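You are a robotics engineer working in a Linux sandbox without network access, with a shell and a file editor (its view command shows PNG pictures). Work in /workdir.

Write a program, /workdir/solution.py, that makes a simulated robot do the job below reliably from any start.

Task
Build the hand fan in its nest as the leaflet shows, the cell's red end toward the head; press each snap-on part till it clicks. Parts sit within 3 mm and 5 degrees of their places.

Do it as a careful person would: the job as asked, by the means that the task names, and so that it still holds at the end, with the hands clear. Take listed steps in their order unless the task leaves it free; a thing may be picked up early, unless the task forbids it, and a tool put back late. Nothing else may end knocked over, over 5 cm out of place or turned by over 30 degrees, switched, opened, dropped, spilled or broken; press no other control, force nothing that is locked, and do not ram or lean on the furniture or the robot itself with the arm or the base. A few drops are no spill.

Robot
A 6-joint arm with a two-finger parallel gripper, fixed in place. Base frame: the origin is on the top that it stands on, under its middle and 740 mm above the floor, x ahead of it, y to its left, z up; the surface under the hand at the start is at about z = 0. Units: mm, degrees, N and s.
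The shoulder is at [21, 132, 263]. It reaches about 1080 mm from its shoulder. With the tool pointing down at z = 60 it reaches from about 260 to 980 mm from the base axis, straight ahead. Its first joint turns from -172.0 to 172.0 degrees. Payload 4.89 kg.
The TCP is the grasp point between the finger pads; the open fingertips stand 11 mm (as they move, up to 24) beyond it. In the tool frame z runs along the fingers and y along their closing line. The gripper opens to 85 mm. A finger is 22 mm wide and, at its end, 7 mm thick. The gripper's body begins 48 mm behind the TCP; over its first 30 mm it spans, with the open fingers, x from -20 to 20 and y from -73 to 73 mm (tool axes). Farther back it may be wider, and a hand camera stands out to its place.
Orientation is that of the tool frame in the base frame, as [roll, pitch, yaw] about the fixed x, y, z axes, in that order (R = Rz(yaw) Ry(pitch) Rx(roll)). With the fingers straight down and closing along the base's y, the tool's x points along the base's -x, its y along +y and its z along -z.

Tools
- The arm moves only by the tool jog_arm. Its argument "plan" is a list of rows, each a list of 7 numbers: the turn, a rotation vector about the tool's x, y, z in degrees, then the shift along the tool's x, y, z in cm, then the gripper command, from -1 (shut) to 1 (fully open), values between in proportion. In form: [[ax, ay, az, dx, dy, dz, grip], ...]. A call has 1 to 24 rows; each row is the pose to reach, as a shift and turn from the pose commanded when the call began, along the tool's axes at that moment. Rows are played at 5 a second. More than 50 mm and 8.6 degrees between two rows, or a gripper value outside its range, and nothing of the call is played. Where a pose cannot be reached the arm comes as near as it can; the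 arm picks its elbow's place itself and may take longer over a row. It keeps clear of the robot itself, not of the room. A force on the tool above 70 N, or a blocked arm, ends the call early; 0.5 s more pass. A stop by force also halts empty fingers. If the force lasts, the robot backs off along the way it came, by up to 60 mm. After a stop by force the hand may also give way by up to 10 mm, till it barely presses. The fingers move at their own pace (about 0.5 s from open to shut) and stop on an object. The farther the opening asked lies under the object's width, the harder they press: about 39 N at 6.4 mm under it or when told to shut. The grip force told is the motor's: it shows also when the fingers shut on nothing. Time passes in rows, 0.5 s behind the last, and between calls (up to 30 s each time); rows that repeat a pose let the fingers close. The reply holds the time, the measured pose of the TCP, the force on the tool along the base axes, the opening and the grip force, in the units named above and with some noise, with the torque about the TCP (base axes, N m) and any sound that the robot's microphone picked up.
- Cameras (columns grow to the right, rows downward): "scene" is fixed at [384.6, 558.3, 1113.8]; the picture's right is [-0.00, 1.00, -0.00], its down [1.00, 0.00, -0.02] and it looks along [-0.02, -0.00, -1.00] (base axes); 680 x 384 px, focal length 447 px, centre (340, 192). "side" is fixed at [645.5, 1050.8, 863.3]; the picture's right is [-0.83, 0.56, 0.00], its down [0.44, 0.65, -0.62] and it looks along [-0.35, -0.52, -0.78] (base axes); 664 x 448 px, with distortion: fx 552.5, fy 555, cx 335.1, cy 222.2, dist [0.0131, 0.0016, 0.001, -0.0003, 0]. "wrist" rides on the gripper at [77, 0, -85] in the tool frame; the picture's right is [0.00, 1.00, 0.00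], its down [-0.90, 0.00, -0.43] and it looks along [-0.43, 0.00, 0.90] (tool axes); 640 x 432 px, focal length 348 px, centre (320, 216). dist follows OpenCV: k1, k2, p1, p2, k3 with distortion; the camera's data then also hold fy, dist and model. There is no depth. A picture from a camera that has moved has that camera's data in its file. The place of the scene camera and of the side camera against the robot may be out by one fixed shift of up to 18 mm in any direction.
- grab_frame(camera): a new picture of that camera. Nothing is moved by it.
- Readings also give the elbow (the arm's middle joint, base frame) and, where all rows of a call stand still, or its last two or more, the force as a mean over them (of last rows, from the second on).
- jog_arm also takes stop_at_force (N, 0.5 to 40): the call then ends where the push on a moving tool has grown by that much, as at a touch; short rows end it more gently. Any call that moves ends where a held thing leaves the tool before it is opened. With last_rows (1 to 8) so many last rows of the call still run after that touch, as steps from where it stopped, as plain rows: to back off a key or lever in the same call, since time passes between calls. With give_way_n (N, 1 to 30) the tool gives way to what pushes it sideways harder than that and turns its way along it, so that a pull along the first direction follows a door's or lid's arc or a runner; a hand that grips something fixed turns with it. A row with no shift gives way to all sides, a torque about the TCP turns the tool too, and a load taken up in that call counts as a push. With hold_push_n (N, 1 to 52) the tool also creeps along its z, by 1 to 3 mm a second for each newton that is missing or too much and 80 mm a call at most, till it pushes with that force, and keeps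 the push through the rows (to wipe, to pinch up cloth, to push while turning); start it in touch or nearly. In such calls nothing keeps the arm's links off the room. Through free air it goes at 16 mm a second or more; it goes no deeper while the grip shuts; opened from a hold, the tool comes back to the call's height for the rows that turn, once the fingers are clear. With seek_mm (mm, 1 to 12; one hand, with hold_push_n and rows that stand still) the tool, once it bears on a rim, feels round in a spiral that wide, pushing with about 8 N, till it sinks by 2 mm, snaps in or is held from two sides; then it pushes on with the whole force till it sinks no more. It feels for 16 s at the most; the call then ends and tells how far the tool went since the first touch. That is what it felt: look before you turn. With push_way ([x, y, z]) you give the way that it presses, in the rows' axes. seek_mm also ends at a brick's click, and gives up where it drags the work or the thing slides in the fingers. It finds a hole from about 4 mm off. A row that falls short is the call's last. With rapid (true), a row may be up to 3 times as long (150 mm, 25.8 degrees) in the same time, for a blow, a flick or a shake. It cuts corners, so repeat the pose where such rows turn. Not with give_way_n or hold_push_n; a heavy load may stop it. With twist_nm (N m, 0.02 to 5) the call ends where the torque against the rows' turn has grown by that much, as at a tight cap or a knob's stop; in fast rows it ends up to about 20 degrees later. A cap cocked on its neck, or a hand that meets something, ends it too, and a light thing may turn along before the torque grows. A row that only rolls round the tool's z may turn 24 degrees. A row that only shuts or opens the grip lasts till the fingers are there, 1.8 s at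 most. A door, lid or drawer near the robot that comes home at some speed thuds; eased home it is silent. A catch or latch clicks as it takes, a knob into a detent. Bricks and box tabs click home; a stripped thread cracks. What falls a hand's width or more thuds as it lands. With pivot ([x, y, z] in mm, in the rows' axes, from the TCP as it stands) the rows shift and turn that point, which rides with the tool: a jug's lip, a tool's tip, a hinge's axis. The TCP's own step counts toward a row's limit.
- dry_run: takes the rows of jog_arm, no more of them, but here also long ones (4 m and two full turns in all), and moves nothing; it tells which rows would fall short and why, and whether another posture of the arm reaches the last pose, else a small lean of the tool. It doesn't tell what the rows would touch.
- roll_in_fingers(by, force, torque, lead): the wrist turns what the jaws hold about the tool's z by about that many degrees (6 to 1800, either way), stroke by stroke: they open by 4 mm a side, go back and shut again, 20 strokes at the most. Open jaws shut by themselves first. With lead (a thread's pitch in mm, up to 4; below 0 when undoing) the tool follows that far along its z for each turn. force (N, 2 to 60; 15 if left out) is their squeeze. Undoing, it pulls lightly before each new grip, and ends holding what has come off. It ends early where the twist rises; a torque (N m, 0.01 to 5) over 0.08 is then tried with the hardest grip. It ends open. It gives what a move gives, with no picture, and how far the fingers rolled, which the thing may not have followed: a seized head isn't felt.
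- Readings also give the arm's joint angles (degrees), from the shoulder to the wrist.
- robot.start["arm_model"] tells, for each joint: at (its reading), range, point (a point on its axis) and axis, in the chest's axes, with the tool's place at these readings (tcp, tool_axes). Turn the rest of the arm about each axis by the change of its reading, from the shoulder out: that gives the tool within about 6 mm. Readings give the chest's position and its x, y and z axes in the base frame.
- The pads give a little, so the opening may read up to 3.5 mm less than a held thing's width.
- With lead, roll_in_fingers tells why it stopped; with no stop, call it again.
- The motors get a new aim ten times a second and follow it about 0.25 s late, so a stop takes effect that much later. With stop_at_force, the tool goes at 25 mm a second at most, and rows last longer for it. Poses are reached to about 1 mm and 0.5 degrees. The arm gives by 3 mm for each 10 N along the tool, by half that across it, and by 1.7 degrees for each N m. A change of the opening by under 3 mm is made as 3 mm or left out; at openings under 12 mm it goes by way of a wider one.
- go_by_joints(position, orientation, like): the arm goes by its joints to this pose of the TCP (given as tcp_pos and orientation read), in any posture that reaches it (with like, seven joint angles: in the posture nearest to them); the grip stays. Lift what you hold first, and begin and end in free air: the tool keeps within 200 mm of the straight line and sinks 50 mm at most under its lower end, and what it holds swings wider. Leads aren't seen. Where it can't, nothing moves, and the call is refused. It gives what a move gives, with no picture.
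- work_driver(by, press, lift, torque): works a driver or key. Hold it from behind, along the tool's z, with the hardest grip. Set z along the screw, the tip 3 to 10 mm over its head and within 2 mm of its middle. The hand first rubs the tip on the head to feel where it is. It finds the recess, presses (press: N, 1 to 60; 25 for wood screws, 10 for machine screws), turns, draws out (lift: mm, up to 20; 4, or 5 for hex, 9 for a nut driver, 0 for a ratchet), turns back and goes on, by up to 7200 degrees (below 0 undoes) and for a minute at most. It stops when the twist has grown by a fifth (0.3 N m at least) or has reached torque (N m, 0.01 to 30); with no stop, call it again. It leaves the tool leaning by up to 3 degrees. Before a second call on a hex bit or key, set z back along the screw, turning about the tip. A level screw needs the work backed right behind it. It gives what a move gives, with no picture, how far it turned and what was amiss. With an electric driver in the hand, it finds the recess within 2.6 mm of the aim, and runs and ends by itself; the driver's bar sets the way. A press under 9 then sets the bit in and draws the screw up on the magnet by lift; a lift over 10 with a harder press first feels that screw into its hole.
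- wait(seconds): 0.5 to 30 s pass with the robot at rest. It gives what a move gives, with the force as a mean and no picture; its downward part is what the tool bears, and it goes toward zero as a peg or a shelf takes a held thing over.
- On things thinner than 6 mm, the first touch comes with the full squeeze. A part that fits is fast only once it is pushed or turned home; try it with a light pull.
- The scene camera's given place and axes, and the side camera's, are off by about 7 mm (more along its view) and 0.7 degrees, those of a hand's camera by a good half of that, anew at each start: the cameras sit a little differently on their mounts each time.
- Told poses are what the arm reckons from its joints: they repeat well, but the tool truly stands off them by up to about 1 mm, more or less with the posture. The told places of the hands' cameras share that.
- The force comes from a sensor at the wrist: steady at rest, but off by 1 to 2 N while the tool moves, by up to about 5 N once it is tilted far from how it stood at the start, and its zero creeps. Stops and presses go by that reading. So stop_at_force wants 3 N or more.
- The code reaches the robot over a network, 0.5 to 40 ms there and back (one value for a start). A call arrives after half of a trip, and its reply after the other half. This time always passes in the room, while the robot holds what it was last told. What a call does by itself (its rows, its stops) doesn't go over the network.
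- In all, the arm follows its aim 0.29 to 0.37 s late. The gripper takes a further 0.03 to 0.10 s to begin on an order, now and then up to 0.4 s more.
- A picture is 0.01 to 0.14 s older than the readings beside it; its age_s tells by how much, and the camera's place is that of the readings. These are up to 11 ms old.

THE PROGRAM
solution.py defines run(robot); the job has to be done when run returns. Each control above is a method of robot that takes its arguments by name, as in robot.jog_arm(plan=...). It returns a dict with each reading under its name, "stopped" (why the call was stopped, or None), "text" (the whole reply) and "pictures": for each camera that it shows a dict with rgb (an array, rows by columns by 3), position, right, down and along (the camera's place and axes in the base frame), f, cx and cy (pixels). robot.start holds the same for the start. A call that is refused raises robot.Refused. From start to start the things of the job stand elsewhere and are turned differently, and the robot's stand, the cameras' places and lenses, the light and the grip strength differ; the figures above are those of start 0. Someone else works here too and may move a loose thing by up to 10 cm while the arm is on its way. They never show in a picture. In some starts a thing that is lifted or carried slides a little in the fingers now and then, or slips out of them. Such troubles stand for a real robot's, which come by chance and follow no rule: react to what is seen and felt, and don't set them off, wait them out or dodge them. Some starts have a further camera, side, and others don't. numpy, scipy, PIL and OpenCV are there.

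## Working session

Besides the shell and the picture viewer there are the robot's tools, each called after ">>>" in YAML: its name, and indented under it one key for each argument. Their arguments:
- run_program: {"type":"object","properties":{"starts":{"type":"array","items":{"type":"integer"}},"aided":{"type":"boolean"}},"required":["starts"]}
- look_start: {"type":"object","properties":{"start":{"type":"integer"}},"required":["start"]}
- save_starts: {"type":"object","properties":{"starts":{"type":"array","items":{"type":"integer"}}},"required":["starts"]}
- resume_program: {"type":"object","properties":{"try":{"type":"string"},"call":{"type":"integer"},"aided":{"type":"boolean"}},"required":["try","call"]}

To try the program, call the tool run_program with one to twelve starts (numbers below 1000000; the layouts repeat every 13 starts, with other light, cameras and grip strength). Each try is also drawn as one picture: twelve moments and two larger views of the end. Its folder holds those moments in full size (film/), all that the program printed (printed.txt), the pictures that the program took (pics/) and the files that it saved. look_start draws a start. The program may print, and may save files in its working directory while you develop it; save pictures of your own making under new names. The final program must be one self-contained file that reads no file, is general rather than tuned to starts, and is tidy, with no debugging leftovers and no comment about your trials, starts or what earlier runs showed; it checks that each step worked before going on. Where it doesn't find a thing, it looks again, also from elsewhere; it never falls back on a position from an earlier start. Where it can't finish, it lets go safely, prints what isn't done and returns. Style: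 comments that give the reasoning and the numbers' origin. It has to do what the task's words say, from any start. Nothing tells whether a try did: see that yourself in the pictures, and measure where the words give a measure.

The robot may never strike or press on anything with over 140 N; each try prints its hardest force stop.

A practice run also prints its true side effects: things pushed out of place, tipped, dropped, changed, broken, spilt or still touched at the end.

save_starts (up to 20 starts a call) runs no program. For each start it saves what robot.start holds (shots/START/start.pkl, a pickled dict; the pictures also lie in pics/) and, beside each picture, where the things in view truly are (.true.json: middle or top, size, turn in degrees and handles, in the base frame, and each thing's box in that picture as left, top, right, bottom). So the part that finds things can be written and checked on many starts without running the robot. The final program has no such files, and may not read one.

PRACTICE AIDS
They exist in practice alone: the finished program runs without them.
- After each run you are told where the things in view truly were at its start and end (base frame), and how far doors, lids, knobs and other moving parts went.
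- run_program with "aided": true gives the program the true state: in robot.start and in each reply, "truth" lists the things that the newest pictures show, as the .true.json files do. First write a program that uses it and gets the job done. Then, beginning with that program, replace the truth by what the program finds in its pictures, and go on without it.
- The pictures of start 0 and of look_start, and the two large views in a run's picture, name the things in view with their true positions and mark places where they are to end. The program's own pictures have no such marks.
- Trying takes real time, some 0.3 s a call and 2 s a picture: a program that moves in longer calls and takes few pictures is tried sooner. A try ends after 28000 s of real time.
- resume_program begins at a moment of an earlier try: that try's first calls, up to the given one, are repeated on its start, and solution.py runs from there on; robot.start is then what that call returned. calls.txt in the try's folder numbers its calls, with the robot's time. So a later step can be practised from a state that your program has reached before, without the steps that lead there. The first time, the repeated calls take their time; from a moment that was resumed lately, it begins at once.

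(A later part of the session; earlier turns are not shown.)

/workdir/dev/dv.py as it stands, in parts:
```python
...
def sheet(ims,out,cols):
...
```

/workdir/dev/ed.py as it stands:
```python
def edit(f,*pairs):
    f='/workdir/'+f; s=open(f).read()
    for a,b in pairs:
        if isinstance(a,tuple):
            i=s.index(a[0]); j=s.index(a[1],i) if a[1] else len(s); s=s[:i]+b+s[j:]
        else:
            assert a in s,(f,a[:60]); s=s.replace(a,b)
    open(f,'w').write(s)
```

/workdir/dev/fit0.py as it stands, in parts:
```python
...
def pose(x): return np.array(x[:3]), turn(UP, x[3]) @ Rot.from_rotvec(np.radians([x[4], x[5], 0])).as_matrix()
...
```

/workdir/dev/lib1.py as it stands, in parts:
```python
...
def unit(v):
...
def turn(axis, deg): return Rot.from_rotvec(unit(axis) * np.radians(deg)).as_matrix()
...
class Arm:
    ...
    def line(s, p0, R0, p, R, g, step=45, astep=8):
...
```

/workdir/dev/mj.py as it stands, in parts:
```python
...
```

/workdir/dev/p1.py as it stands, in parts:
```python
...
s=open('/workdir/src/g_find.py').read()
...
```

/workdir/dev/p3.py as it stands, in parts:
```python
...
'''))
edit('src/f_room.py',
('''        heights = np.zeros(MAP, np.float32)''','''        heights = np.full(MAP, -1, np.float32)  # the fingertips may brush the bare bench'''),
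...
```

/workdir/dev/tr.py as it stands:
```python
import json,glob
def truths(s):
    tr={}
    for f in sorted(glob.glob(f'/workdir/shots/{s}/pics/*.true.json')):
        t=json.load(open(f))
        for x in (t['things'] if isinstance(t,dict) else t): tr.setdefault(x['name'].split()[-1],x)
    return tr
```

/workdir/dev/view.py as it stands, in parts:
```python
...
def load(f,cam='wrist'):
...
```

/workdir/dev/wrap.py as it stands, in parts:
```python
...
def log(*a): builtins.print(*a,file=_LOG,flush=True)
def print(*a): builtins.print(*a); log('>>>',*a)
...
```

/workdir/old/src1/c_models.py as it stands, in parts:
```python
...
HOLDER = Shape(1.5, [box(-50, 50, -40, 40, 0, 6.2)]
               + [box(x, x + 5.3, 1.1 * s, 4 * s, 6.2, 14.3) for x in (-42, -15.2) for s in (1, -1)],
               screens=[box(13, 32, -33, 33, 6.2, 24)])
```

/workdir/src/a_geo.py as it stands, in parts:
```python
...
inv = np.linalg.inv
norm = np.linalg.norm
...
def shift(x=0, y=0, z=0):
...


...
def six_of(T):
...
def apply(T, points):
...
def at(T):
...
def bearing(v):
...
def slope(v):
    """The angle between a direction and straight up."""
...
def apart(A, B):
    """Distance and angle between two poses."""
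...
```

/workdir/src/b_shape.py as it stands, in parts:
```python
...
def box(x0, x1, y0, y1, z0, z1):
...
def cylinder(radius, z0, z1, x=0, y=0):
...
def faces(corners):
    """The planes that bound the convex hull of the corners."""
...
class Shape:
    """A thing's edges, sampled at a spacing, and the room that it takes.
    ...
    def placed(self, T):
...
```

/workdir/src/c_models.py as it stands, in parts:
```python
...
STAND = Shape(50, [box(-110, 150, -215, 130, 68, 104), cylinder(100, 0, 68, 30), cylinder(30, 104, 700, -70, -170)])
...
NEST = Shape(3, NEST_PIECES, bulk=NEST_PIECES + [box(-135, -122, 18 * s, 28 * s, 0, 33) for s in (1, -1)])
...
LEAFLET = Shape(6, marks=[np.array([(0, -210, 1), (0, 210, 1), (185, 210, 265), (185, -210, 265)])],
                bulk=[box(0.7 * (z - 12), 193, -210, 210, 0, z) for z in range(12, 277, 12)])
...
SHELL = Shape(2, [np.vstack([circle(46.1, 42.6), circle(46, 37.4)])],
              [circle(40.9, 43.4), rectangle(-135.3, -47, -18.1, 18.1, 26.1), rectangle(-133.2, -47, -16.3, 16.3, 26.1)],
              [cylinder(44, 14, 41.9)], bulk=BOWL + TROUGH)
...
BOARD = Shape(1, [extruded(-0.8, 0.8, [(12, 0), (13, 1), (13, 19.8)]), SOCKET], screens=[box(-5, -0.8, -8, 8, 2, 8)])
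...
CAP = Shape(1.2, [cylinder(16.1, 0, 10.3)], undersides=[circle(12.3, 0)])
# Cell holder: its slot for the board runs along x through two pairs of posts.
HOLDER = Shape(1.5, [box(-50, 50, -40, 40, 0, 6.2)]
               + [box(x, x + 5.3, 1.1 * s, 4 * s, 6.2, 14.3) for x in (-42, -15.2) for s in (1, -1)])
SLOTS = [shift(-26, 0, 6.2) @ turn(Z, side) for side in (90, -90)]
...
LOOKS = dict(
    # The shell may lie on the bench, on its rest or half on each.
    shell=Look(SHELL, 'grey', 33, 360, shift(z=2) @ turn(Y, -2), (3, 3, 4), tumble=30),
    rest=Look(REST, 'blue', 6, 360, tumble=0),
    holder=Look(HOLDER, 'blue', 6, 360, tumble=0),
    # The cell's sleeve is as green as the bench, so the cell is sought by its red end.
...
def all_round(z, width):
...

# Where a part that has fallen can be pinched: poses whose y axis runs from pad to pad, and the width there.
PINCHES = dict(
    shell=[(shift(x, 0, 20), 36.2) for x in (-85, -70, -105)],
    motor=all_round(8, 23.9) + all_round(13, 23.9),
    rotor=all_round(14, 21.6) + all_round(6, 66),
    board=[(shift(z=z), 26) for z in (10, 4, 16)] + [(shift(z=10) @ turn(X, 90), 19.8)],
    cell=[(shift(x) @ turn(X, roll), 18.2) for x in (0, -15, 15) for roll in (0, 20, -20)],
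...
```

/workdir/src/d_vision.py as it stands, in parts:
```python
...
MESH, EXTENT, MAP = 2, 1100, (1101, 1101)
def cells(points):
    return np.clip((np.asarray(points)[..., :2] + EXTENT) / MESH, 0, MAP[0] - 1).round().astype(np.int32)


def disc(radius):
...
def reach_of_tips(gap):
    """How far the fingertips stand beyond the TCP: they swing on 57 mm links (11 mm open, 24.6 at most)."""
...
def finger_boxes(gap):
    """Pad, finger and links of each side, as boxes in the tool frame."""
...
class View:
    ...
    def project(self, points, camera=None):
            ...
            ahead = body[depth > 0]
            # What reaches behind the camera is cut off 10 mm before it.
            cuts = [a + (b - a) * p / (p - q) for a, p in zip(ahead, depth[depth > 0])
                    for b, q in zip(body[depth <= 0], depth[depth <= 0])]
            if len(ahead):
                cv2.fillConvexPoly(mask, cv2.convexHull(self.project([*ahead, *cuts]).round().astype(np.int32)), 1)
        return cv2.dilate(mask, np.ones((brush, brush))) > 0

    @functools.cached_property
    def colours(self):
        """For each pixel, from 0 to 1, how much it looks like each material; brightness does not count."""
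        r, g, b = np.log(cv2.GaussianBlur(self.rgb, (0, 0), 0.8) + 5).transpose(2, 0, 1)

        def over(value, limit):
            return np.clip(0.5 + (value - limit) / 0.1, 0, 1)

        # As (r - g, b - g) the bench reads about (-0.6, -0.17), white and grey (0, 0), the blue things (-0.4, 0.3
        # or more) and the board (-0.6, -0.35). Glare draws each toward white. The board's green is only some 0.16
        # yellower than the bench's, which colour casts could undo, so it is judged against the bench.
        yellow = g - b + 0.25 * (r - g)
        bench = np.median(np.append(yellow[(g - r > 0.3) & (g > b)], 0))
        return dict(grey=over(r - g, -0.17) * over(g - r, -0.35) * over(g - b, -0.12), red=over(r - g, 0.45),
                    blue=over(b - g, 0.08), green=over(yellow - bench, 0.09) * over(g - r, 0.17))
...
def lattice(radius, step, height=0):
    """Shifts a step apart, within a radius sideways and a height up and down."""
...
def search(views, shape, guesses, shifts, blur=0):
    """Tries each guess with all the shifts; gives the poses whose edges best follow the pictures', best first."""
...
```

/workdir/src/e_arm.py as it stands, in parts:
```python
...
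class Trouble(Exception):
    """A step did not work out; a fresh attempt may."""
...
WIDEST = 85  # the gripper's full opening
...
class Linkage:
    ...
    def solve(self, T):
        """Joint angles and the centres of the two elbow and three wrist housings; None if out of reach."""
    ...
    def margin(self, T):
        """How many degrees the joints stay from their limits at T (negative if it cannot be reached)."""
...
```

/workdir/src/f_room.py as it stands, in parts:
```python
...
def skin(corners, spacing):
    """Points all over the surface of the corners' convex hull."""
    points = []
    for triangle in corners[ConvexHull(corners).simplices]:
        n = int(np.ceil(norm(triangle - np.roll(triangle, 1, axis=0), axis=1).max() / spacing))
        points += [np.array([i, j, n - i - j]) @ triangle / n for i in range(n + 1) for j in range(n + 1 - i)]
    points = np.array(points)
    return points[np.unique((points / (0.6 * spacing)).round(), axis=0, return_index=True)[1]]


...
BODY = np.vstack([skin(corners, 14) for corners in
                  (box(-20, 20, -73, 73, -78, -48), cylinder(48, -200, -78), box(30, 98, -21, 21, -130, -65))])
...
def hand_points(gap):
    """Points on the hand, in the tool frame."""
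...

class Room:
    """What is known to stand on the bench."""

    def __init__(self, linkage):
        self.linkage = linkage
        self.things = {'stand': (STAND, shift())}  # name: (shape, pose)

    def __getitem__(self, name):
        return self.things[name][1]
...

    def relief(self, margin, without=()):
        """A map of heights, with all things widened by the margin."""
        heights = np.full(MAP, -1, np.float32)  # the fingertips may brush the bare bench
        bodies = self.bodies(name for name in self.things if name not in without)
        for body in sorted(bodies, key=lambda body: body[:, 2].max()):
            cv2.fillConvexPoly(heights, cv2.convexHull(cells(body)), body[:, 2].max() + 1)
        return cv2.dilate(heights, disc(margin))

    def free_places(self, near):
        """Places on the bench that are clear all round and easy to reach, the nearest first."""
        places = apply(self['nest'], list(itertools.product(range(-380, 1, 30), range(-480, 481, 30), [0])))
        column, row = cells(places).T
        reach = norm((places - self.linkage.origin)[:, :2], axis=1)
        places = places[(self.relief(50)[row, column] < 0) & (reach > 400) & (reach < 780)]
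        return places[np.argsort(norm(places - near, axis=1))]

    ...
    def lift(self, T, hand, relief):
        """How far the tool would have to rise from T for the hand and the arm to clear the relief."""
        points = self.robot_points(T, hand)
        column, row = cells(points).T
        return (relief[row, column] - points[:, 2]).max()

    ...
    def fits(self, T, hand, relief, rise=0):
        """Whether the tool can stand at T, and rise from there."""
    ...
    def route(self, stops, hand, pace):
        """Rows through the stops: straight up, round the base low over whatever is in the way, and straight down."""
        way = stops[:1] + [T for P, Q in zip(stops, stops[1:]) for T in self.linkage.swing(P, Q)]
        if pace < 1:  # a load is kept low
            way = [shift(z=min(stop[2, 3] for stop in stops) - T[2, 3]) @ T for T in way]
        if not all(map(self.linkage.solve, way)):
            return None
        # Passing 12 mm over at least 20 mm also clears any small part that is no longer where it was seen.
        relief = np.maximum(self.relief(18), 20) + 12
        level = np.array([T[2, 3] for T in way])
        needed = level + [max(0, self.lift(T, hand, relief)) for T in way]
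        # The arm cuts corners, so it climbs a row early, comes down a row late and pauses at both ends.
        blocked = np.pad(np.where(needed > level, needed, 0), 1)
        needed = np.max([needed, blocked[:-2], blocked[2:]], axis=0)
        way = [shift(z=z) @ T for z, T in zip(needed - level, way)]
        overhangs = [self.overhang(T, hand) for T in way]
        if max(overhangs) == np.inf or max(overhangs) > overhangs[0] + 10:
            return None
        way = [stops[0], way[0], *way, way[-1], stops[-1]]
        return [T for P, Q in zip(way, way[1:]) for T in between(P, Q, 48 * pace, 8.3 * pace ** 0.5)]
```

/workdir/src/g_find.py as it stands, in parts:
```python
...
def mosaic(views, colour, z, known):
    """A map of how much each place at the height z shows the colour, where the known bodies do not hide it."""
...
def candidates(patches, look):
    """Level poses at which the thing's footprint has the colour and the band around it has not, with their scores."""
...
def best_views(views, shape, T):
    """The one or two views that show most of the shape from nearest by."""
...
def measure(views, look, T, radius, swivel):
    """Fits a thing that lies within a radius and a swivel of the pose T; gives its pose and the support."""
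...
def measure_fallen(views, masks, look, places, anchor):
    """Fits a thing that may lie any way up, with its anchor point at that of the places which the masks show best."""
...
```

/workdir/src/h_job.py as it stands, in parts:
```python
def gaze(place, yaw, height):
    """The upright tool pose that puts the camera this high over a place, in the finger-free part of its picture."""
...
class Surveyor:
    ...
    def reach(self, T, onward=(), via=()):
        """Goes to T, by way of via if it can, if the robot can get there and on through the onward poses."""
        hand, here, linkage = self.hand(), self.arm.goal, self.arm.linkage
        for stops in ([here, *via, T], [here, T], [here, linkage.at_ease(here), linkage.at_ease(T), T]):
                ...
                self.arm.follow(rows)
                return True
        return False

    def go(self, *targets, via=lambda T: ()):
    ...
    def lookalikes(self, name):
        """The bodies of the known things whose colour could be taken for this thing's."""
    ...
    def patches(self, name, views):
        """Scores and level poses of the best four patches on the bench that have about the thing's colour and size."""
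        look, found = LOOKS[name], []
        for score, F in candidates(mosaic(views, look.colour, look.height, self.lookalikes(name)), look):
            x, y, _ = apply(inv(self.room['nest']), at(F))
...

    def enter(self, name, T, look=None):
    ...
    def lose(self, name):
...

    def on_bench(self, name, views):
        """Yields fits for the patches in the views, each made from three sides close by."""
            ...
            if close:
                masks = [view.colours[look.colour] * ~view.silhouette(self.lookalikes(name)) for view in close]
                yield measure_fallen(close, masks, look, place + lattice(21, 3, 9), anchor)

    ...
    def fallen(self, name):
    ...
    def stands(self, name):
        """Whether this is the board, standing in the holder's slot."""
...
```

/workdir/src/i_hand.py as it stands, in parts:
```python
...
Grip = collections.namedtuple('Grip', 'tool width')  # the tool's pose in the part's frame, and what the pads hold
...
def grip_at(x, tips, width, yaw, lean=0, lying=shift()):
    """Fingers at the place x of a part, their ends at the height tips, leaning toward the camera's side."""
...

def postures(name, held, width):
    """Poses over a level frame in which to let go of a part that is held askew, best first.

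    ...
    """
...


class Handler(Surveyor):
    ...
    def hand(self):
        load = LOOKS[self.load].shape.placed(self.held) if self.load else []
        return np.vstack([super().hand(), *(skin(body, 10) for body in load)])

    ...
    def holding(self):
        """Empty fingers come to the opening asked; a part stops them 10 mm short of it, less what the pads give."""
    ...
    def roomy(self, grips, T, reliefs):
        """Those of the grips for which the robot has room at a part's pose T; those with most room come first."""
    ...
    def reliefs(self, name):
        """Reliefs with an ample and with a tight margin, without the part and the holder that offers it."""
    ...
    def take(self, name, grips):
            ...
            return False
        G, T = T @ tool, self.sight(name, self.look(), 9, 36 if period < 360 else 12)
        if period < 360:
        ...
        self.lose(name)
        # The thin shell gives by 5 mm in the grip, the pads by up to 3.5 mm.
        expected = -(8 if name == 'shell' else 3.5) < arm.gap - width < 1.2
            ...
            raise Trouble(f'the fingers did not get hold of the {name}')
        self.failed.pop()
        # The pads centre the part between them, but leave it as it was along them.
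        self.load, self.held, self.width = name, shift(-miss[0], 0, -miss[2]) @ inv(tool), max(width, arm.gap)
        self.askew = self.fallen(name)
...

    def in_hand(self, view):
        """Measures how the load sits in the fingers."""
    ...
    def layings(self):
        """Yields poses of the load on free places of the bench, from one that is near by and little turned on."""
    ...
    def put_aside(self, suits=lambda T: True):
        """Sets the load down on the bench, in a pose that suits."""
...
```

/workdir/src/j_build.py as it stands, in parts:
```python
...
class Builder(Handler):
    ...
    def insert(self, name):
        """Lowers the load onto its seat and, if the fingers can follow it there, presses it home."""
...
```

View /workdir/dev/m1.png

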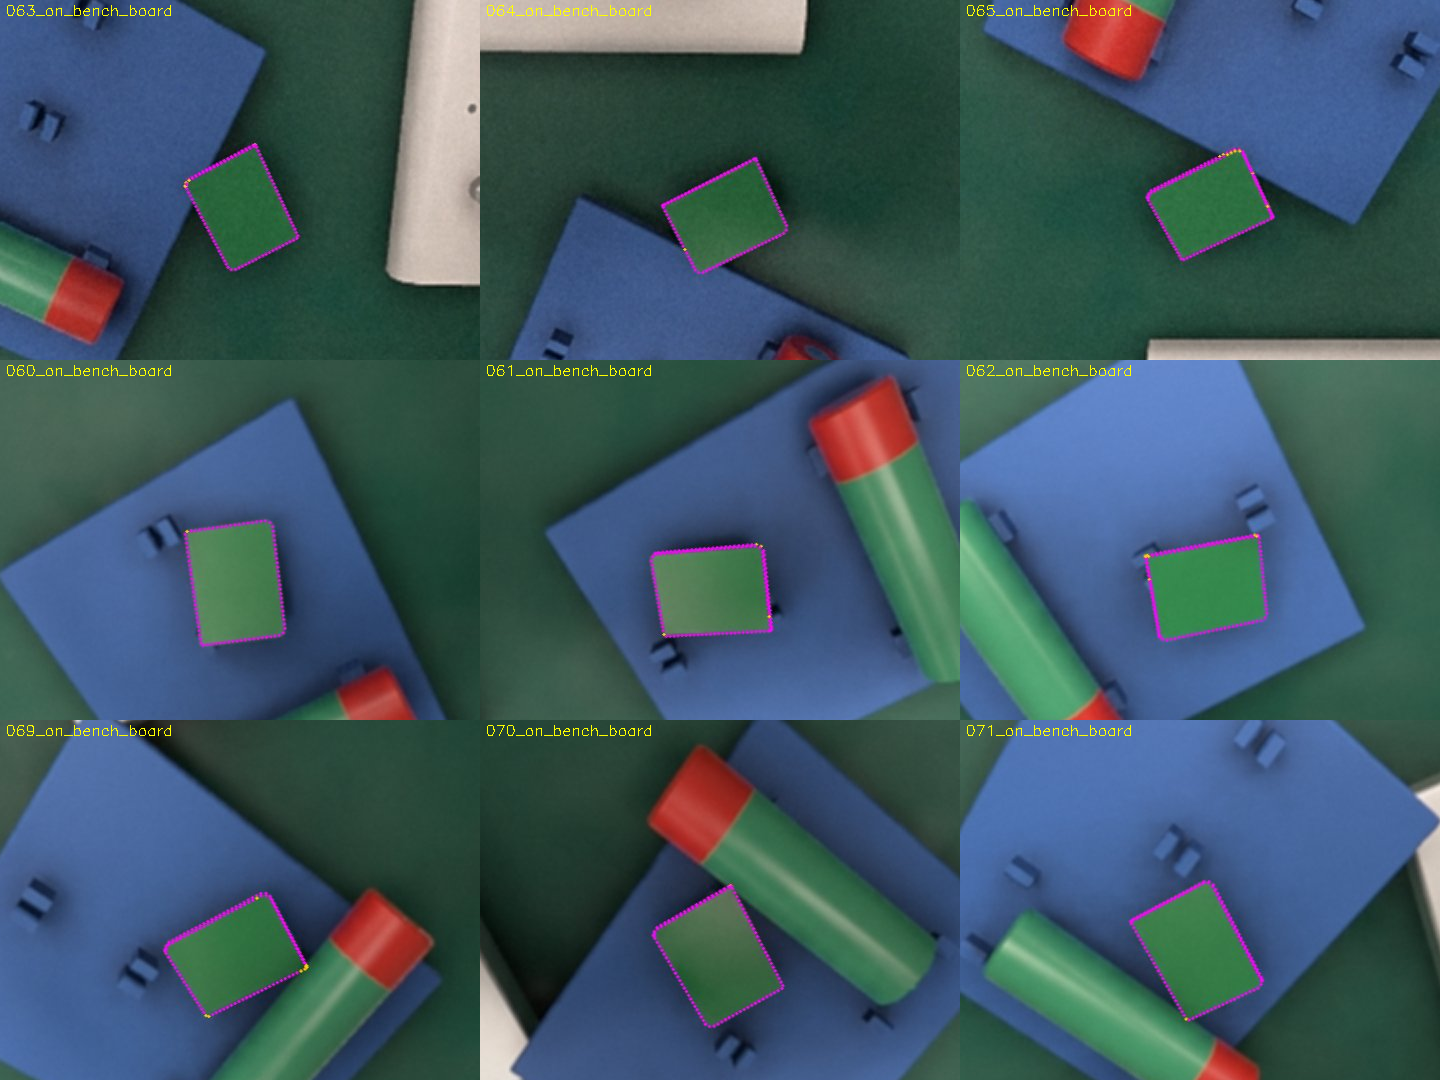

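```bash
cd /workdir && sed -n '/== shell/,/Traceback/p' runs/037_start16/log.txt | cut -c1-220; tail -12 runs/037_start16/calls.txt; python3 - <<'E'
import re,glob,collections
C=collections.defaultdict(lambda:[0,0,0]);S={}
for f in sorted(glob.glob('/workdir/runs/03[0167]_start*/log.txt')):
    p=None;a=b=c=0
    for l in open(f):
        m=re.match(r'\s*take (\w+) True',l)
        if m: p=m[1]; C[p][0]+=1;a+=1
        if 'left the tool' in l and 'STOP' in l: C[p][1]+=1;b+=1
        m=re.search(r'fit in_hand.*sup (0.\d+)',l)
    S[f[14:25]]=(a,b)
print(dict(C));print(S)
E
```

```text
== shell call 45 t 57.6
   fit sight SHELL ['015'] [ 279.96 -368.33    6.57] yaw 49.9 tilt [-0.52 -1.89] moved [-0.35 -0.5   0.12 -0.01  0.23  0.04] sup 0.94 tint 0.87
   fit sight SHELL ['016'] [ 280.08 -368.26    6.82] yaw 49.9 tilt [ 0.04 -2.03] moved [ 0.14 -0.05  0.24  0.55 -0.14 -0.01] sup 0.87 tint 0.84
  take shell True lean 2 gap 31.2 call 53
   truth in hand [26.65 -0.1  17.73] yaw 270 tilt 17
   fit in_hand SHELL ['017'] [ 378.62 -500.29   33.58] yaw -0.1 tilt [-0.03 -0.9 ] moved [-0.89 -0.21 -0.21 -0.12 -0.41 -0.  ] sup 0.24 
>>> shell: the shell has slid in the fingers
  put aside [  48.53 -640.51   80.7 ]
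Traceback (most recent call last):
51 73.5 s grab_frame
52 75.5 s jog_arm
53 76.6 s jog_arm
54 76.7 s dry_run
55 81.8 s jog_arm
56 81.8 s grab_frame
57 82.9 s jog_arm
58 83.2 s dry_run
59 88.3 s jog_arm
60 91.0 s jog_arm
61 92.1 s jog_arm
62 93.4 s jog_arm
{'shell': [17, 0, 0], 'motor': [16, 0, 0], 'rotor': [24, 3, 0], 'board': [37, 5, 0], 'cell': [11, 1, 0], 'cover': [10, 0, 0], 'knob': [12, 2, 0], 'tail': [13, 1, 0], 'guard': [8, 0, 0], 'cap': [8, 1, 0]}
{'030_start13': (14, 0), '030_start14': (12, 1), '030_start15': (6, 0), '030_start17': (13, 1), '031_start14': (13, 0), '031_start15': (13, 0), '031_start16': (10, 1), '031_start17': (4, 1), '031_start18': (17, 1), '031_start19': (13, 1), '036_start14': (6, 1), '036_start16': (4, 1), '036_start17': (14, 1), '037_start14': (8, 1), '037_start16': (1, 0), '037_start17': (8, 3)}
```

```bash
cd /workdir && R=runs/037_start16 && python3 dev/mj.py 2 1 $R/017*.pkl $R/017*.jpg runs/036_start17/016*.pkl runs/036_start16/017*.pkl
```

```text
(no output)
```

View /workdir/dev/m1.png

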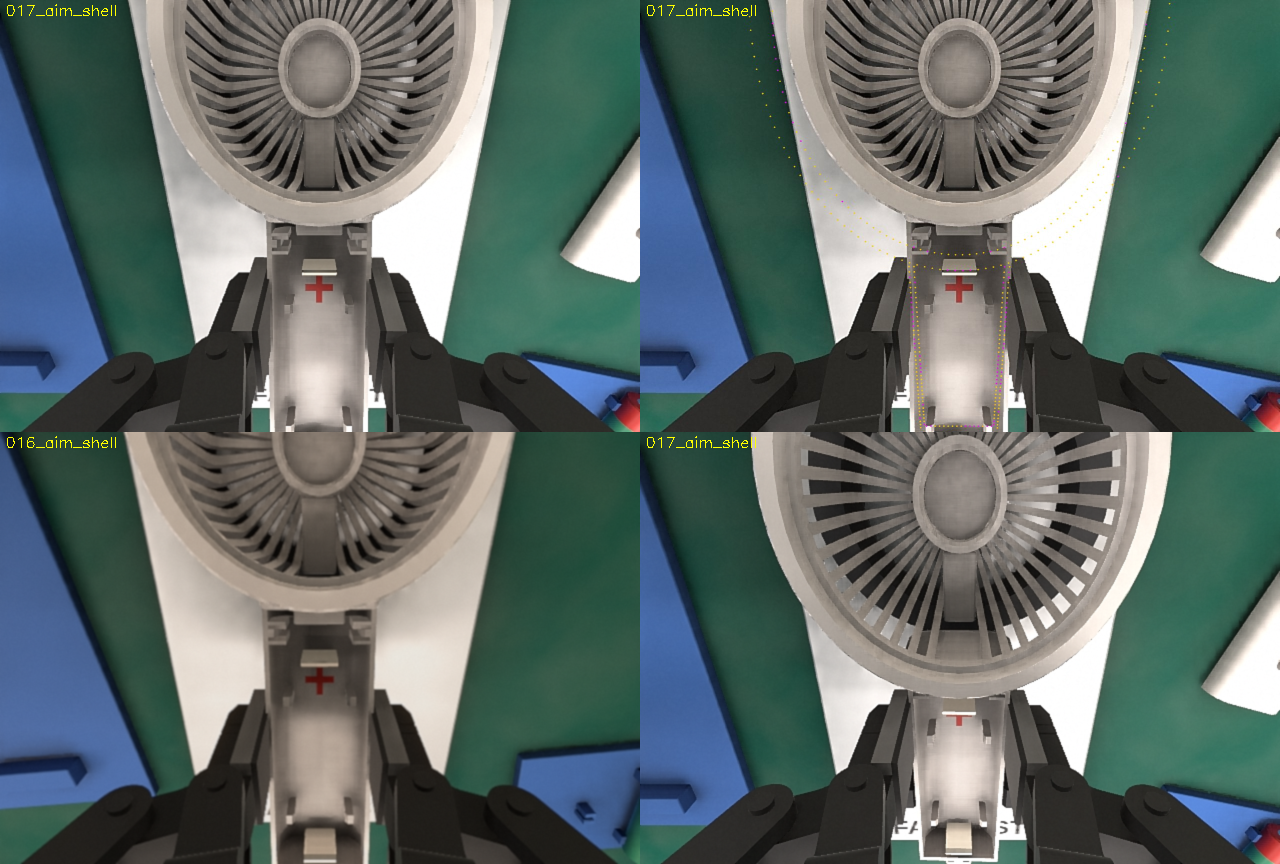

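```bash
cd /workdir && cat dev/plan.py | head -20; cat > dev/fake.py <<'E'
exec(open('/workdir/dev/dv.py').read())
class Fake:
    class Refused(Exception): pass
    def __init__(s,start): s.start=pickle.load(open(f'/workdir/shots/{start}/start.pkl','rb'))
    def dry_run(s,plan): return dict(text='')
def builder(f,start):
    r=pickle.load(open(f,'rb')); b=Builder(Fake(start))
    shapes={**{k:l.shape for k,l in LOOKS.items()},'nest':NEST,'leaflet':LEAFLET,'stand':STAND,'fan':SHELL}
    b.room.things={k:(shapes[k],T) for k,T in r['things'].items()}; b.r=r; return b
E
cat > dev/t40.py <<'E'
exec(open('/workdir/dev/fake.py').read())
b=builder('/workdir/runs/037_start16/017_aim_shell.pkl',16)
b.load='shell'; b.held=b.r['held']; b.width=36.2; b.askew=True; b.arm.goal=b.r['tcp']
print(b.held)
P=postures('shell',b.held,36.2)
print([six_of(S).round(0) for S in P[:4]])
hand, relief = hand_points(43), b.room.relief(25)
for T in b.layings():
    W=T@inv(b.held)
    if b.arm.linkage.margin(W)>8 and b.room.fits(W,hand,relief,40): break
print(at(W),b.arm.linkage.solve(W)[0])
b.load=None; b.arm.goal=shift(z=35)@W; place=at(T)*(1,1,0)
for side in (180,90,270,0):
    G=gaze(place,bearing(place-b.arm.linkage.origin)+side,330)
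    print(side,b.room.fits(G,hand_points(85),b.room.relief(20)),b.arm.linkage.margin(G),b.room.route([b.arm.goal,G],hand_points(85),1) is not None)
E
python3 dev/t40.py
```

```text
# offline feasibility of grips over the layouts
from t21 import *
from tr import truths
import types
for s in range(13):
    t={}
    for k in (s,s+13,s+26):
        for n,x in truths(k).items(): t.setdefault(n,x)
    st=pickle.load(open(f'../shots/{s}/start.pkl','rb'))
    b=Builder(types.SimpleNamespace(start=st)); R=b.room
    N=nest_candidates(View(st['pictures']['scene']))[0]; R.things['nest']=NEST,N
    for n,look in LOOKS.items():
        x=t.get(TN.get(n,n))
        if x: R.things[n]=look.shape,shift(z=6.2*(n=='cell'))@truthT(n,x)@look.lying
    C=R['cell']; R.things['holder']=HOLDER,flat(at(C),bearing(C[:3,0])-90)@shift(-22.7)
    R.things['leaflet']=LEAFLET,N@shift(95,0)
    out=[]
    for n in PARTS:
        if n not in R.things: out.append(n+'?'); continue
        base='nest' if n=='shell' else 'fan'
[[ 1.    0.    0.   70.  ]
 [ 0.   -1.    0.   -0.  ]
 [ 0.   -0.   -1.   36.29]
 [ 0.    0.    0.    1.  ]]
[array([49.,  0.,  3.,  0., -5., -0.]), array([49.,  4.,  7., 10., -5.,  0.]), array([47.,  4.,  6., 10.,  0.,  0.]), array([ 49.,  -7.,  13., -20.,  -5.,  -1.])]
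[  61.01 -613.07   33.28] [-102.     40.15  100.94  136.26   91.33  -15.42]
180 False 49.78927172611321 True
90 False 51.710987214963936 True
270 False 51.71098721496395 True
0 False 9.03565369830028 True
```

```bash
cd /workdir && cat > dev/t41.py <<'E'
exec(open('/workdir/dev/fake.py').read())
ims=[]
for f in ('060','061','062'):
    v=V(glob.glob(f'/workdir/runs/037_start17/{f}*.pkl')[0]); H=v.r['things']['holder']
    for z in (6.2,14.3):
        g=np.dstack([*np.meshgrid(np.arange(-5,55,.125),np.arange(45,-45,-.125)),np.full((720,480),z)])
        u=v.project(apply(H,g)).astype(np.float32); im=cv2.remap(np.clip(v.rgb*1.5,0,255).astype(np.uint8),u,None,cv2.INTER_CUBIC)
        for x in range(0,55,10): cv2.line(im,((x+5)*8,0),((x+5)*8,12),(255,255,0)); cv2.putText(im,str(x),((x+5)*8,25),0,.4,(255,255,0))
        for y in range(-40,41,10): cv2.line(im,(0,(45-y)*8),(480,(45-y)*8),(255,255,0),1) ; cv2.putText(im,str(y),(3,(45-y)*8-3),0,.4,(255,255,0))
        ims.append(im)
sheet([ims[0],ims[2],ims[4],ims[1],ims[3],ims[5]],'/workdir/dev/m1.png',3)
E
python3 dev/t41.py
```

```text
(no output)
```

View /workdir/dev/m1.png

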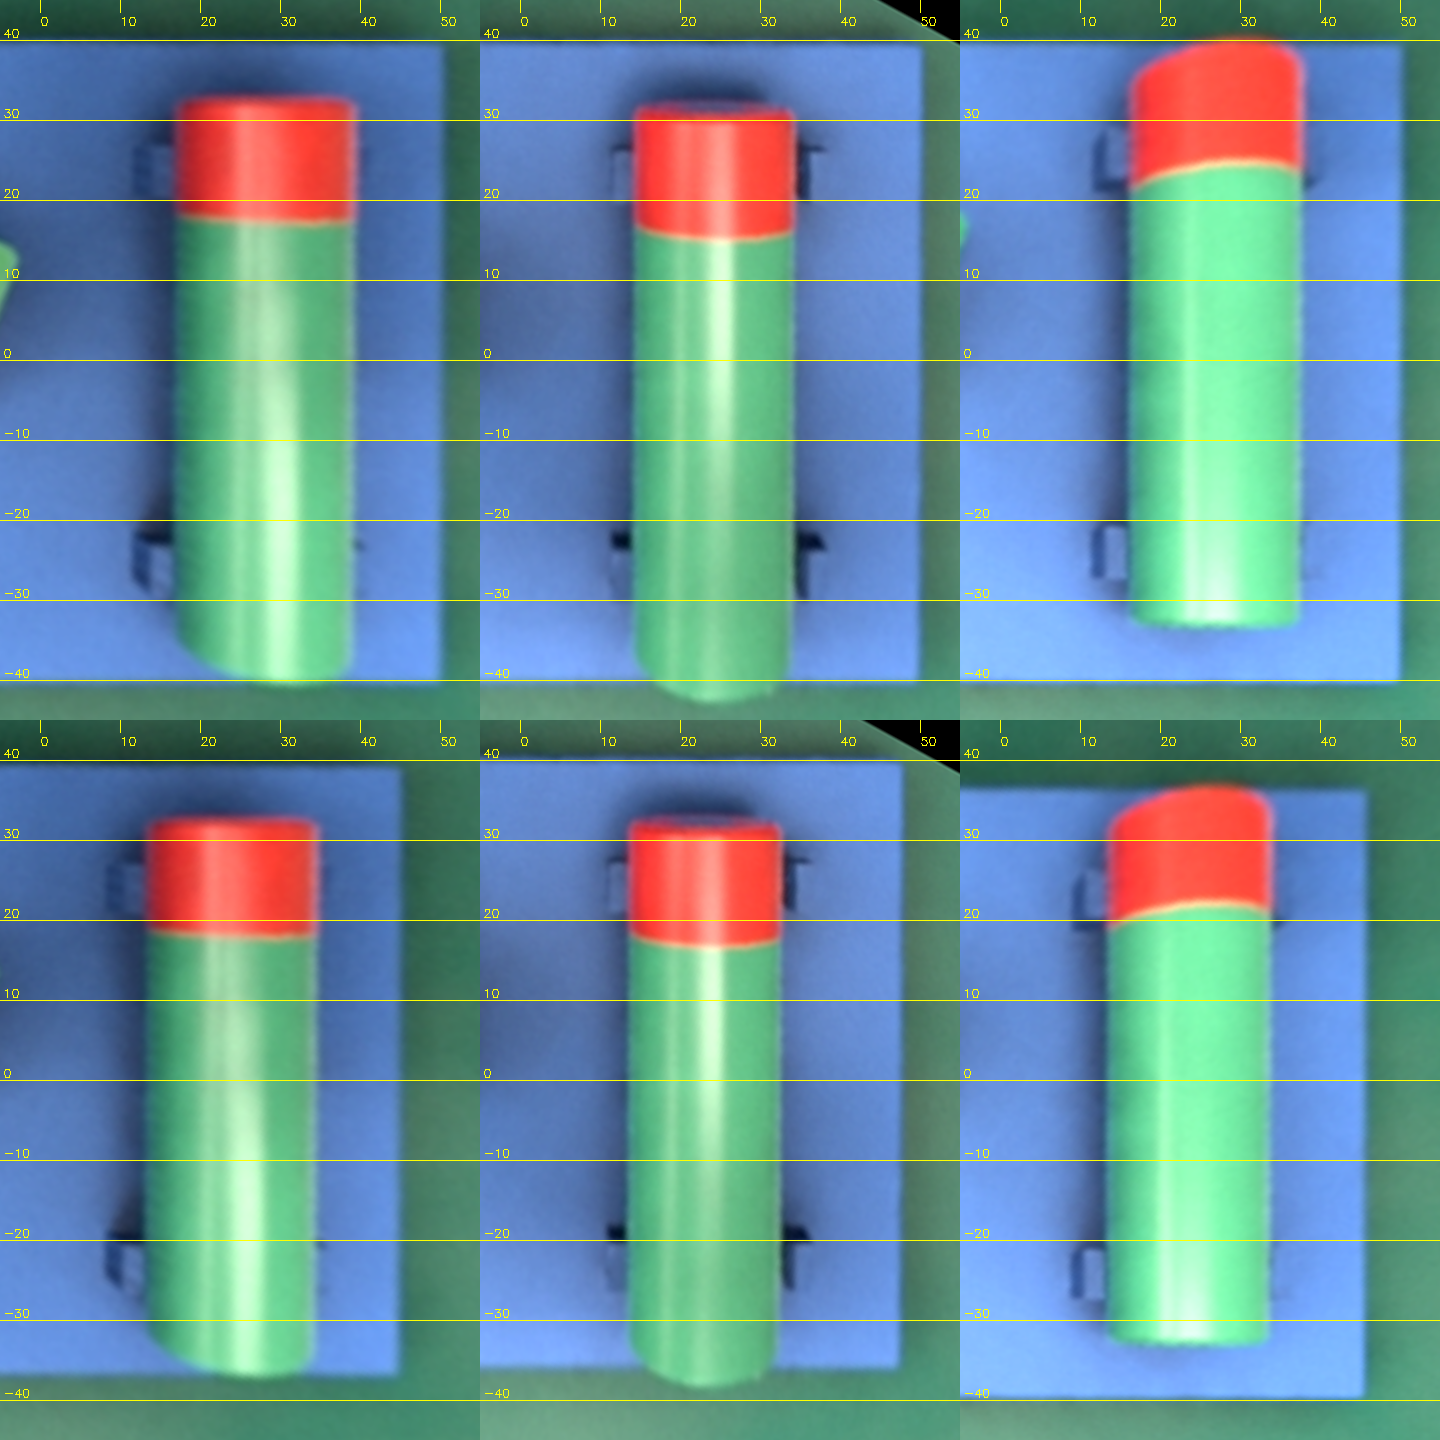

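```bash
cd /workdir && grep -n "relief\|cells(\|STAND\|carrying_grips\|fallen_grips\|PLAY" src/*.py | grep -v "^src/f_room" | cut -c1-170
```

```text
src/c_models.py:16:STAND = Shape(50, [box(-110, 150, -215, 130, 68, 104), cylinder(100, 0, 68, 30), cylinder(30, 104, 700, -70, -170)])
src/c_models.py:85:STANDING_BOARD = Look(BOARD_TOP, 'grey', 18, 360, patch=rectangle(-4, -0.8, -4.25, 4.25, 17.6))
src/d_vision.py:8:def cells(points):
src/d_vision.py:50:        self.robot = STAND.bodies + ([] if gap is None else [apply(self.hand, body) for body in finger_boxes(gap)])
src/h_job.py:48:        hand, relief = self.hand(), self.room.relief(20)
src/h_job.py:49:        self.go(*[T for T in (gaze(place, yaw, height) for yaw in yaws) if self.room.fits(T, hand, relief)])
src/h_job.py:116:        hand, relief = self.hand(), self.room.relief(20)
src/h_job.py:119:                    and self.room.fits(T, hand, relief)]
src/h_job.py:236:        return self.looks[name] is STANDING_BOARD
src/i_hand.py:6:PLAY = 14  # the fingers come down 7 mm from each side of a part
src/i_hand.py:27:def carrying_grips(name):
src/i_hand.py:40:def fallen_grips(name, T):
src/i_hand.py:50:        hand = hand_points(min(WIDEST, round(width + PLAY)))
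src/i_hand.py:104:    def roomy(self, grips, T, reliefs):
src/i_hand.py:108:            G, hand = T @ grip.tool, hand_points(min(WIDEST, round(grip.width + PLAY)))
src/i_hand.py:110:            room = sum(self.room.fits(G, hand, relief, 40) for relief in reliefs) if ease > 1 else 0
src/i_hand.py:115:    def reliefs(self, name):
src/i_hand.py:118:        return [self.room.relief(margin, without) for margin in (8, 2)]
src/i_hand.py:123:        for tool, width in self.roomy(grips, T, self.reliefs(name))[:40]:
src/i_hand.py:124:            arm.opening = width + PLAY
src/i_hand.py:184:        relief, outline = self.room.relief(25), np.vstack([skin(body, 20) for body in look.shape.bodies])
src/i_hand.py:191:                    column, row = cells(apply(T, outline)).T
src/i_hand.py:192:                    if (relief[row, column] < 0).all():
src/i_hand.py:198:        hand, relief = hand_points(min(WIDEST, round(self.width + 7))), self.room.relief(25)
src/i_hand.py:202:                    and self.room.fits(W, hand, relief, 40) and suits(T) and self.reach(shift(z=28) @ W, [W])):
src/i_hand.py:217:        reliefs = self.reliefs(name)[:1]
src/i_hand.py:218:        others = fallen_grips(name, self.room[name]) if self.fallen(name) else carrying_grips(name)
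src/i_hand.py:222:        self.put_aside(lambda T: self.askew or self.roomy(grips, T, reliefs))
src/j_build.py:12:        # The grips were chosen to clear the fixtures and what is in them, by less than a relief could tell.
src/j_build.py:13:        hand, relief = hand_points(round(width + 7)), self.room.relief(2, [base, 'nest', 'board', 'cell'])
src/j_build.py:16:                if self.arm.linkage.margin(W) > 3 and self.room.fits(W, hand, relief, 40)]
src/j_build.py:110:        self.enter('board', W @ self.held, STANDING_BOARD)
src/j_build.py:158:        look, views = STANDING_BOARD if name == 'board' else LOOKS[name], list(self.watch_nest().values())
```

```bash
cd /workdir && cat > dev/p5.py <<'E'
import sys; sys.path.insert(0,'/workdir/dev')
from ed import edit
edit('src/c_models.py',
("STAND = Shape(50, [box(-110, 150, -215, 130, 68, 104), cylinder(100, 0, 68, 30), cylinder(30, 104, 700, -70, -170)])",
 "STAND = Shape(50, [box(-110, 150, -215, 130, 68, 104), cylinder(100, 0, 68, 30)])\nPOLE = cylinder(30, 104, 700, -70, -170)"),
("for x in (-42, -15.2) for s in (1, -1)])","for x in (-42, -15.2) for s in (1, -1)],\n               screens=[box(x, x + 2.5, 21 * s, 27.5 * s, 6.2, 14.3) for x in (11, 32) for s in (1, -1)])"),
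("# Cell holder: its slot for the board runs along x through two pairs of posts.","# Cell holder: its slot for the board runs along x through two pairs of posts; four more posts keep the cell."),
("# Where a part that has fallen can be pinched: poses","# Where a part can be pinched, however it lies: poses"),
("    board=[(shift(z=z), 26) for z in (10, 4, 16)] + [(shift(z=10) @ turn(X, 90), 19.8)],",
 "    board=[(shift(z=z), 26) for z in (10, 4, 16)] + [(shift(0, y, 10) @ turn(X, 90), 19.8) for y in (0, -8, 8)],"),
("all_round(6, 66)","all_round(6, 68)"))
edit('src/d_vision.py',
("    return np.clip((np.asarray(points)[..., :2] + EXTENT) / MESH, 0, MAP[0] - 1).round().astype(np.int32)",
 "    return ((np.asarray(points)[..., :2] + EXTENT) / MESH).round().astype(np.int32)"),
("        self.robot = STAND.bodies + ([] if gap is None else [apply(self.hand, body) for body in finger_boxes(gap)])",
 "        self.robot = [POLE, *STAND.bodies, *(apply(self.hand, body) for body in (finger_boxes(gap) if gap else []))]"))
edit('src/f_room.py',
("        points += [np.array([i, j, n - i - j]) @ triangle / n for i in range(n + 1) for j in range(n + 1 - i)]\n    points = np.array(points)\n",
 "        points.append([(i, j, n - i - j) for i in range(n + 1) for j in range(n + 1 - i)] @ triangle / n)\n    points = np.vstack(points)\n"),
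("class Room:",'''@functools.cache
def sweep_points(width, opening):
    """Points on the room that the fingers sweep as they close from an opening on a width, in the tool frame."""
    return np.vstack([skin(np.vstack(ends), 2.5) for ends in zip(finger_boxes(width), finger_boxes(opening))])


class Room:'''),
(("    def relief(self","    def free_places"),
'''    def relief(self, margin, without=(), centre=0, zoom=1):
        """Gives a function that tells how high things stand at points, with all of them widened by the margin.

        With a zoom it is that much finer, and holds only around the centre.
        """
        heights = np.full(MAP, -1, np.float32)  # the fingertips may brush the bare bench
        bodies = self.bodies(name for name in self.things if name not in without)
        for body in sorted(bodies, key=lambda body: body[:, 2].max()):
            top = body[:, 2].max() + min(margin - 1.2, 1)
            cv2.fillConvexPoly(heights, cv2.convexHull(cells((body - centre) * zoom)), top)
        heights = cv2.dilate(heights, disc(margin * zoom)).T
        return lambda points: heights[tuple(np.clip(cells((points - centre) * zoom), 0, MAP[0] - 1).T)]

'''),
("        column, row = cells(places).T\n",""),
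("(self.relief(50)[row, column] < 0)","(self.relief(50)(places) < 0)"),
("        column, row = cells(points).T\n        return (relief[row, column] - points[:, 2]).max()","        return (relief(points) - points[:, 2]).max()"),
("        relief = np.maximum(self.relief(18), 20) + 12\n","        relief = self.relief(18)\n"),
("needed = level + [max(0, self.lift(T, hand, relief)) for T in way]","needed = level + [max(0, self.lift(T, hand, lambda points: np.maximum(relief(points), 20) + 12)) for T in way]"))
edit('src/h_job.py',
("        look, found = LOOKS[name], []\n        for score, F in candidates(mosaic(views, look.colour, look.height, self.lookalikes(name)), look):",
 "        look, found = LOOKS[name], []\n        for score, F in views and candidates(mosaic(views, look.colour, look.height, self.lookalikes(name)), look):"),
("                masks = [view.colours","                self.check_neighbours(place, close)\n                masks = [view.colours"),
("    def on_bench(",'''    def check_neighbours(self, place, views):
        """Measures the things round a place anew: a falling part may have knocked them, and the fingers pass close."""
        for name in self.loose:
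            if name in self.room.things and norm(LOOKS[name].shape.placed(self.room[name])[0] - place, axis=1).min() < 70:
                look = self.looks[name]
                T, support = measure(best_views(views, look.shape, self.room[name]), look, self.room[name], 12, 12)
                if support > 0.5:
                    self.enter(name, T, look)

    def on_bench('''))
edit('src/i_hand.py',
("PLAY = 14  # the fingers come down 7 mm from each side of a part\n",""),
(("def carrying_grips","def postures"),
'''def pinch_grips(name, T):
    """Grips for moving a part that has any pose T; first those from its upper side, for they can set it upright."""
    look, ranked = LOOKS[name], []
    solids = [faces(body) for body in look.shape.bodies]
    # Leaning, the hand reaches farther; to one side of the part, the fingers get past a neighbour.
    stances = [(lean, 0) for lean in range(-60, 51, 10)] + [(0, -7.5), (0, 7.5)]
    for P, width in PINCHES[name]:
        across = (T @ P)[:3, 1]
        if abs(across[2]) > 0.5:
            continue
        ahead = unit(np.cross(across, Z))
        F = inv(T) @ pose(at(T @ P), np.c_[ahead, across, np.cross(ahead, across)])
        hand = hand_points(min(WIDEST, round(width + 10)))
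        for depth, yaw, (lean, aside) in itertools.product((6, 3.5, 1.5), (0, 180), stances):
            tool = F @ grip_at(aside, -depth, width, yaw, lean).tool
            # On their way down, neither the fingers nor the palm may meet the part itself.
            points = np.vstack([apply(tool, hand) + height * T[2, :3] for height in (0, 6, 12, 18)])
            points = points[norm(points - look.shape.middle, axis=1) < look.shape.radius + 2]
            if not any(((points @ planes[:, :3].T + planes[:, 3]).max(1) < 1).any() for planes in solids):
                rank = max(slope(-(look.lying @ tool)[:3, 2]), 20) + 0.3 * abs(lean) + 2 * abs(aside)
                ranked.append((rank + 60 * abs(across[2]) + 40 / depth + width / 4, Grip(tool, width)))
    return [grip for _, grip in sorted(ranked, key=lambda item: item[0])]


'''),
("        load = LOOKS[self.load].shape.placed(self.held) if self.load else []\n",
 "        load = LOOKS[self.load].shape.placed(self.held) if self.load else []\n"
 "        if self.load == 'shell':  # should it slide, its head droops\n"
 "            load += SHELL.placed(self.held @ turn(Y, 17) @ shift(z=-18))\n"),
(("    def roomy(","        G, T = T @ tool, self.sight"),
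'''    def roomy(self, name, grips):
        """Yields the grips for which the robot has room, with the opening to come down with; the roomiest first."""
        T, coarse = self.room[name], self.room.relief(4, [name])
        ease = functools.cache(lambda k: self.room.fits(T @ grips[k].tool, BODY, coarse, 40)
                               and self.arm.linkage.margin(T @ grips[k].tool))
        left = list(range(len(grips)))
        # How often the grip may have failed; the joints' margin; the fingers' distance from other things and the part.
        for failures, (joints, margin, play) in itertools.product((0, 1), ((12, 8, 7), (1, 8, 7), (1, 2, 6), (1, 0.7, 3))):
            fine = self.room.relief(margin, [name], at(T), 4)
            for k in [k for k in left]:
                G, opening = T @ grips[k].tool, min(WIDEST, round(grips[k].width + 2 * play))
                points = apply(G, sweep_points(grips[k].width, opening))
                if ((points[:, 2] >= fine(points)).all() and ease(k) > joints
                        and sum(np.less(apart(G, other), (4, 15)).all() for other in self.failed) <= failures):
                    left.remove(k)
                    yield *grips[k], opening

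    def take(self, name, grips):
        """Picks a part up with the first of the grips that the robot can get to; False if there is none."""
        arm, period, T = self.arm, self.looks[name].period, self.room[name]
        for tool, width, arm.opening in itertools.islice(self.roomy(name, grips), 40):
            if self.reach(shift(z=40) @ T @ tool, [T @ tool]):
                break
        else:
            return False
'''),
(("        # The thin shell gives by 5 mm","        self.failed.pop()"),
'''        # The thin shell gives by 5 mm in the grip, the pads by up to 3.5 mm, and a fallen part may turn between them.
        # A wider gap means that something else is held as well.
        if not self.holding() or not -(8 if name == 'shell' or self.fallen(name) else 3.5) < arm.gap - width < 1.5:
            raise Trouble(f'the fingers did not get hold of the {name}')
'''),
("max(width, arm.gap)","width"),
("                    column, row = cells(apply(T, outline)).T\n                    if (relief[row, column] < 0).all():","                    if (relief(apply(T, outline)) < 0).all():"),
(("        reliefs = self.reliefs(name)[:1]","        return False\n\x00"),'') if 0 else
(("        reliefs = self.reliefs(name)[:1]",None),
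'''        if self.stands(name) or not self.take(name, pinch_grips(name, self.room[name])):
            self.lose(name)
            raise Trouble(f'the hand cannot get at the {name}')
        relief = self.room.relief(8)
        self.put_aside(lambda T: self.askew or any(
            self.room.fits(T @ tool, hand_points(round(width + 14)), relief, 40) and self.arm.linkage.margin(T @ tool) > 3
            for tool, width in grips))
        return False
'''))
E
python3 dev/p5.py && cat > dev/t42.py <<'E'
exec(open('/workdir/dev/fake.py').read())
import time
for f,s in (('037_start14/070',14),('037_start17/064',17),('037_start17/072',17),('036_start16/045',16)):
    fs=sorted(glob.glob(f'/workdir/runs/{f}*.pkl')); b=builder(fs[0],s); n=fs[0].split('_')[-1][:-4]
    if n not in b.room.things:
        VV=VS('/workdir/runs/037_start14/07[012]*.pkl'); place=np.array([676.,-359,3])
        b.check_neighbours(place,VV)
        T,sup=measure_fallen(VV,[v.colours['green'] for v in VV],LOOKS[n],place+lattice(21,3,9),BOARD.middle); b.enter(n,T)
    t=time.time(); G=pinch_grips(n,b.room[n]); t1=time.time()-t
    R=list(itertools.islice(b.roomy(n,G),40)); print(f,n,len(G),len(R),'%.1f %.1f'%(t1,time.time()-t))
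    for tool,w,o in R[:6]:
        W=b.room[n]@tool; print('   ',w,o,'tip',apply(W,(0,0,reach_of_tips(w))),'lean %.0f'%slope(-W[:3,2]),'y',W[:3,1])
E
python3 dev/t42.py
```

```text
037_start14/070 board 504 40 0.2 1.2
    19.8 32 tip [ 681.84 -359.18    4.19] lean 12 y [-0.06 -0.99  0.1 ]
    19.8 32 tip [ 679.3  -358.83    6.04] lean 21 y [-0.06 -0.99  0.1 ]
    19.8 32 tip [ 679.3  -358.83    6.04] lean 21 y [ 0.06  0.99 -0.1 ]
    19.8 32 tip [ 677.26 -358.53    7.76] lean 30 y [ 0.06  0.99 -0.1 ]
    19.8 32 tip [ 677.26 -358.53    7.76] lean 30 y [-0.06 -0.99  0.1 ]
    19.8 32 tip [ 673.87 -358.45    6.45] lean 12 y [-0.06 -0.99  0.1 ]
037_start17/064 board 504 40 0.2 0.9
    19.8 32 tip [341.52 693.72  14.05] lean 20 y [-0.97  0.24 -0.  ]
    19.8 32 tip [341.52 693.72  14.05] lean 20 y [ 0.97 -0.24  0.  ]
    19.8 32 tip [342.01 695.71  15.78] lean 30 y [-0.97  0.24 -0.  ]
    19.8 32 tip [342.01 695.71  15.78] lean 30 y [ 0.97 -0.24  0.  ]
    19.8 32 tip [342.79 698.81  15.98] lean 10 y [-0.97  0.24 -0.  ]
    19.8 32 tip [342.79 698.81  15.98] lean 10 y [ 0.97 -0.24  0.  ]
037_start17/072 board 504 40 0.2 0.4
    26 40 tip [343.02 660.48  16.29] lean 2 y [-0.99 -0.1   0.04]
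    26 40 tip [343.02 660.48  16.29] lean 2 y [ 0.99  0.1  -0.04]
    26 40 tip [342.22 669.21  17.45] lean 10 y [-0.99 -0.1   0.04]
    26 40 tip [342.22 669.21  17.45] lean 10 y [ 0.99  0.1  -0.04]
    26 40 tip [343.36 657.69  18.2 ] lean 10 y [-0.99 -0.1   0.04]
    26 40 tip [342.82 663.29  18.2 ] lean 10 y [-0.99 -0.1   0.04]
036_start16/045 rotor 1548 40 1.1 1.3
    21.6 36 tip [ 311.12 -495.71   51.54] lean 30 y [-0.51 -0.86 -0.01]
    21.6 36 tip [ 311.12 -495.71   51.54] lean 30 y [0.51 0.86 0.01]
    21.6 36 tip [ 309.34 -494.68   52.3 ] lean 20 y [-0.51 -0.86 -0.01]
    21.6 36 tip [ 309.34 -494.68   52.3 ] lean 20 y [0.51 0.86 0.01]
    21.6 36 tip [ 311.1  -495.73   54.04] lean 30 y [-0.51 -0.86 -0.01]
    21.6 36 tip [ 311.1  -495.73   54.04] lean 30 y [0.51 0.86 0.01]
```

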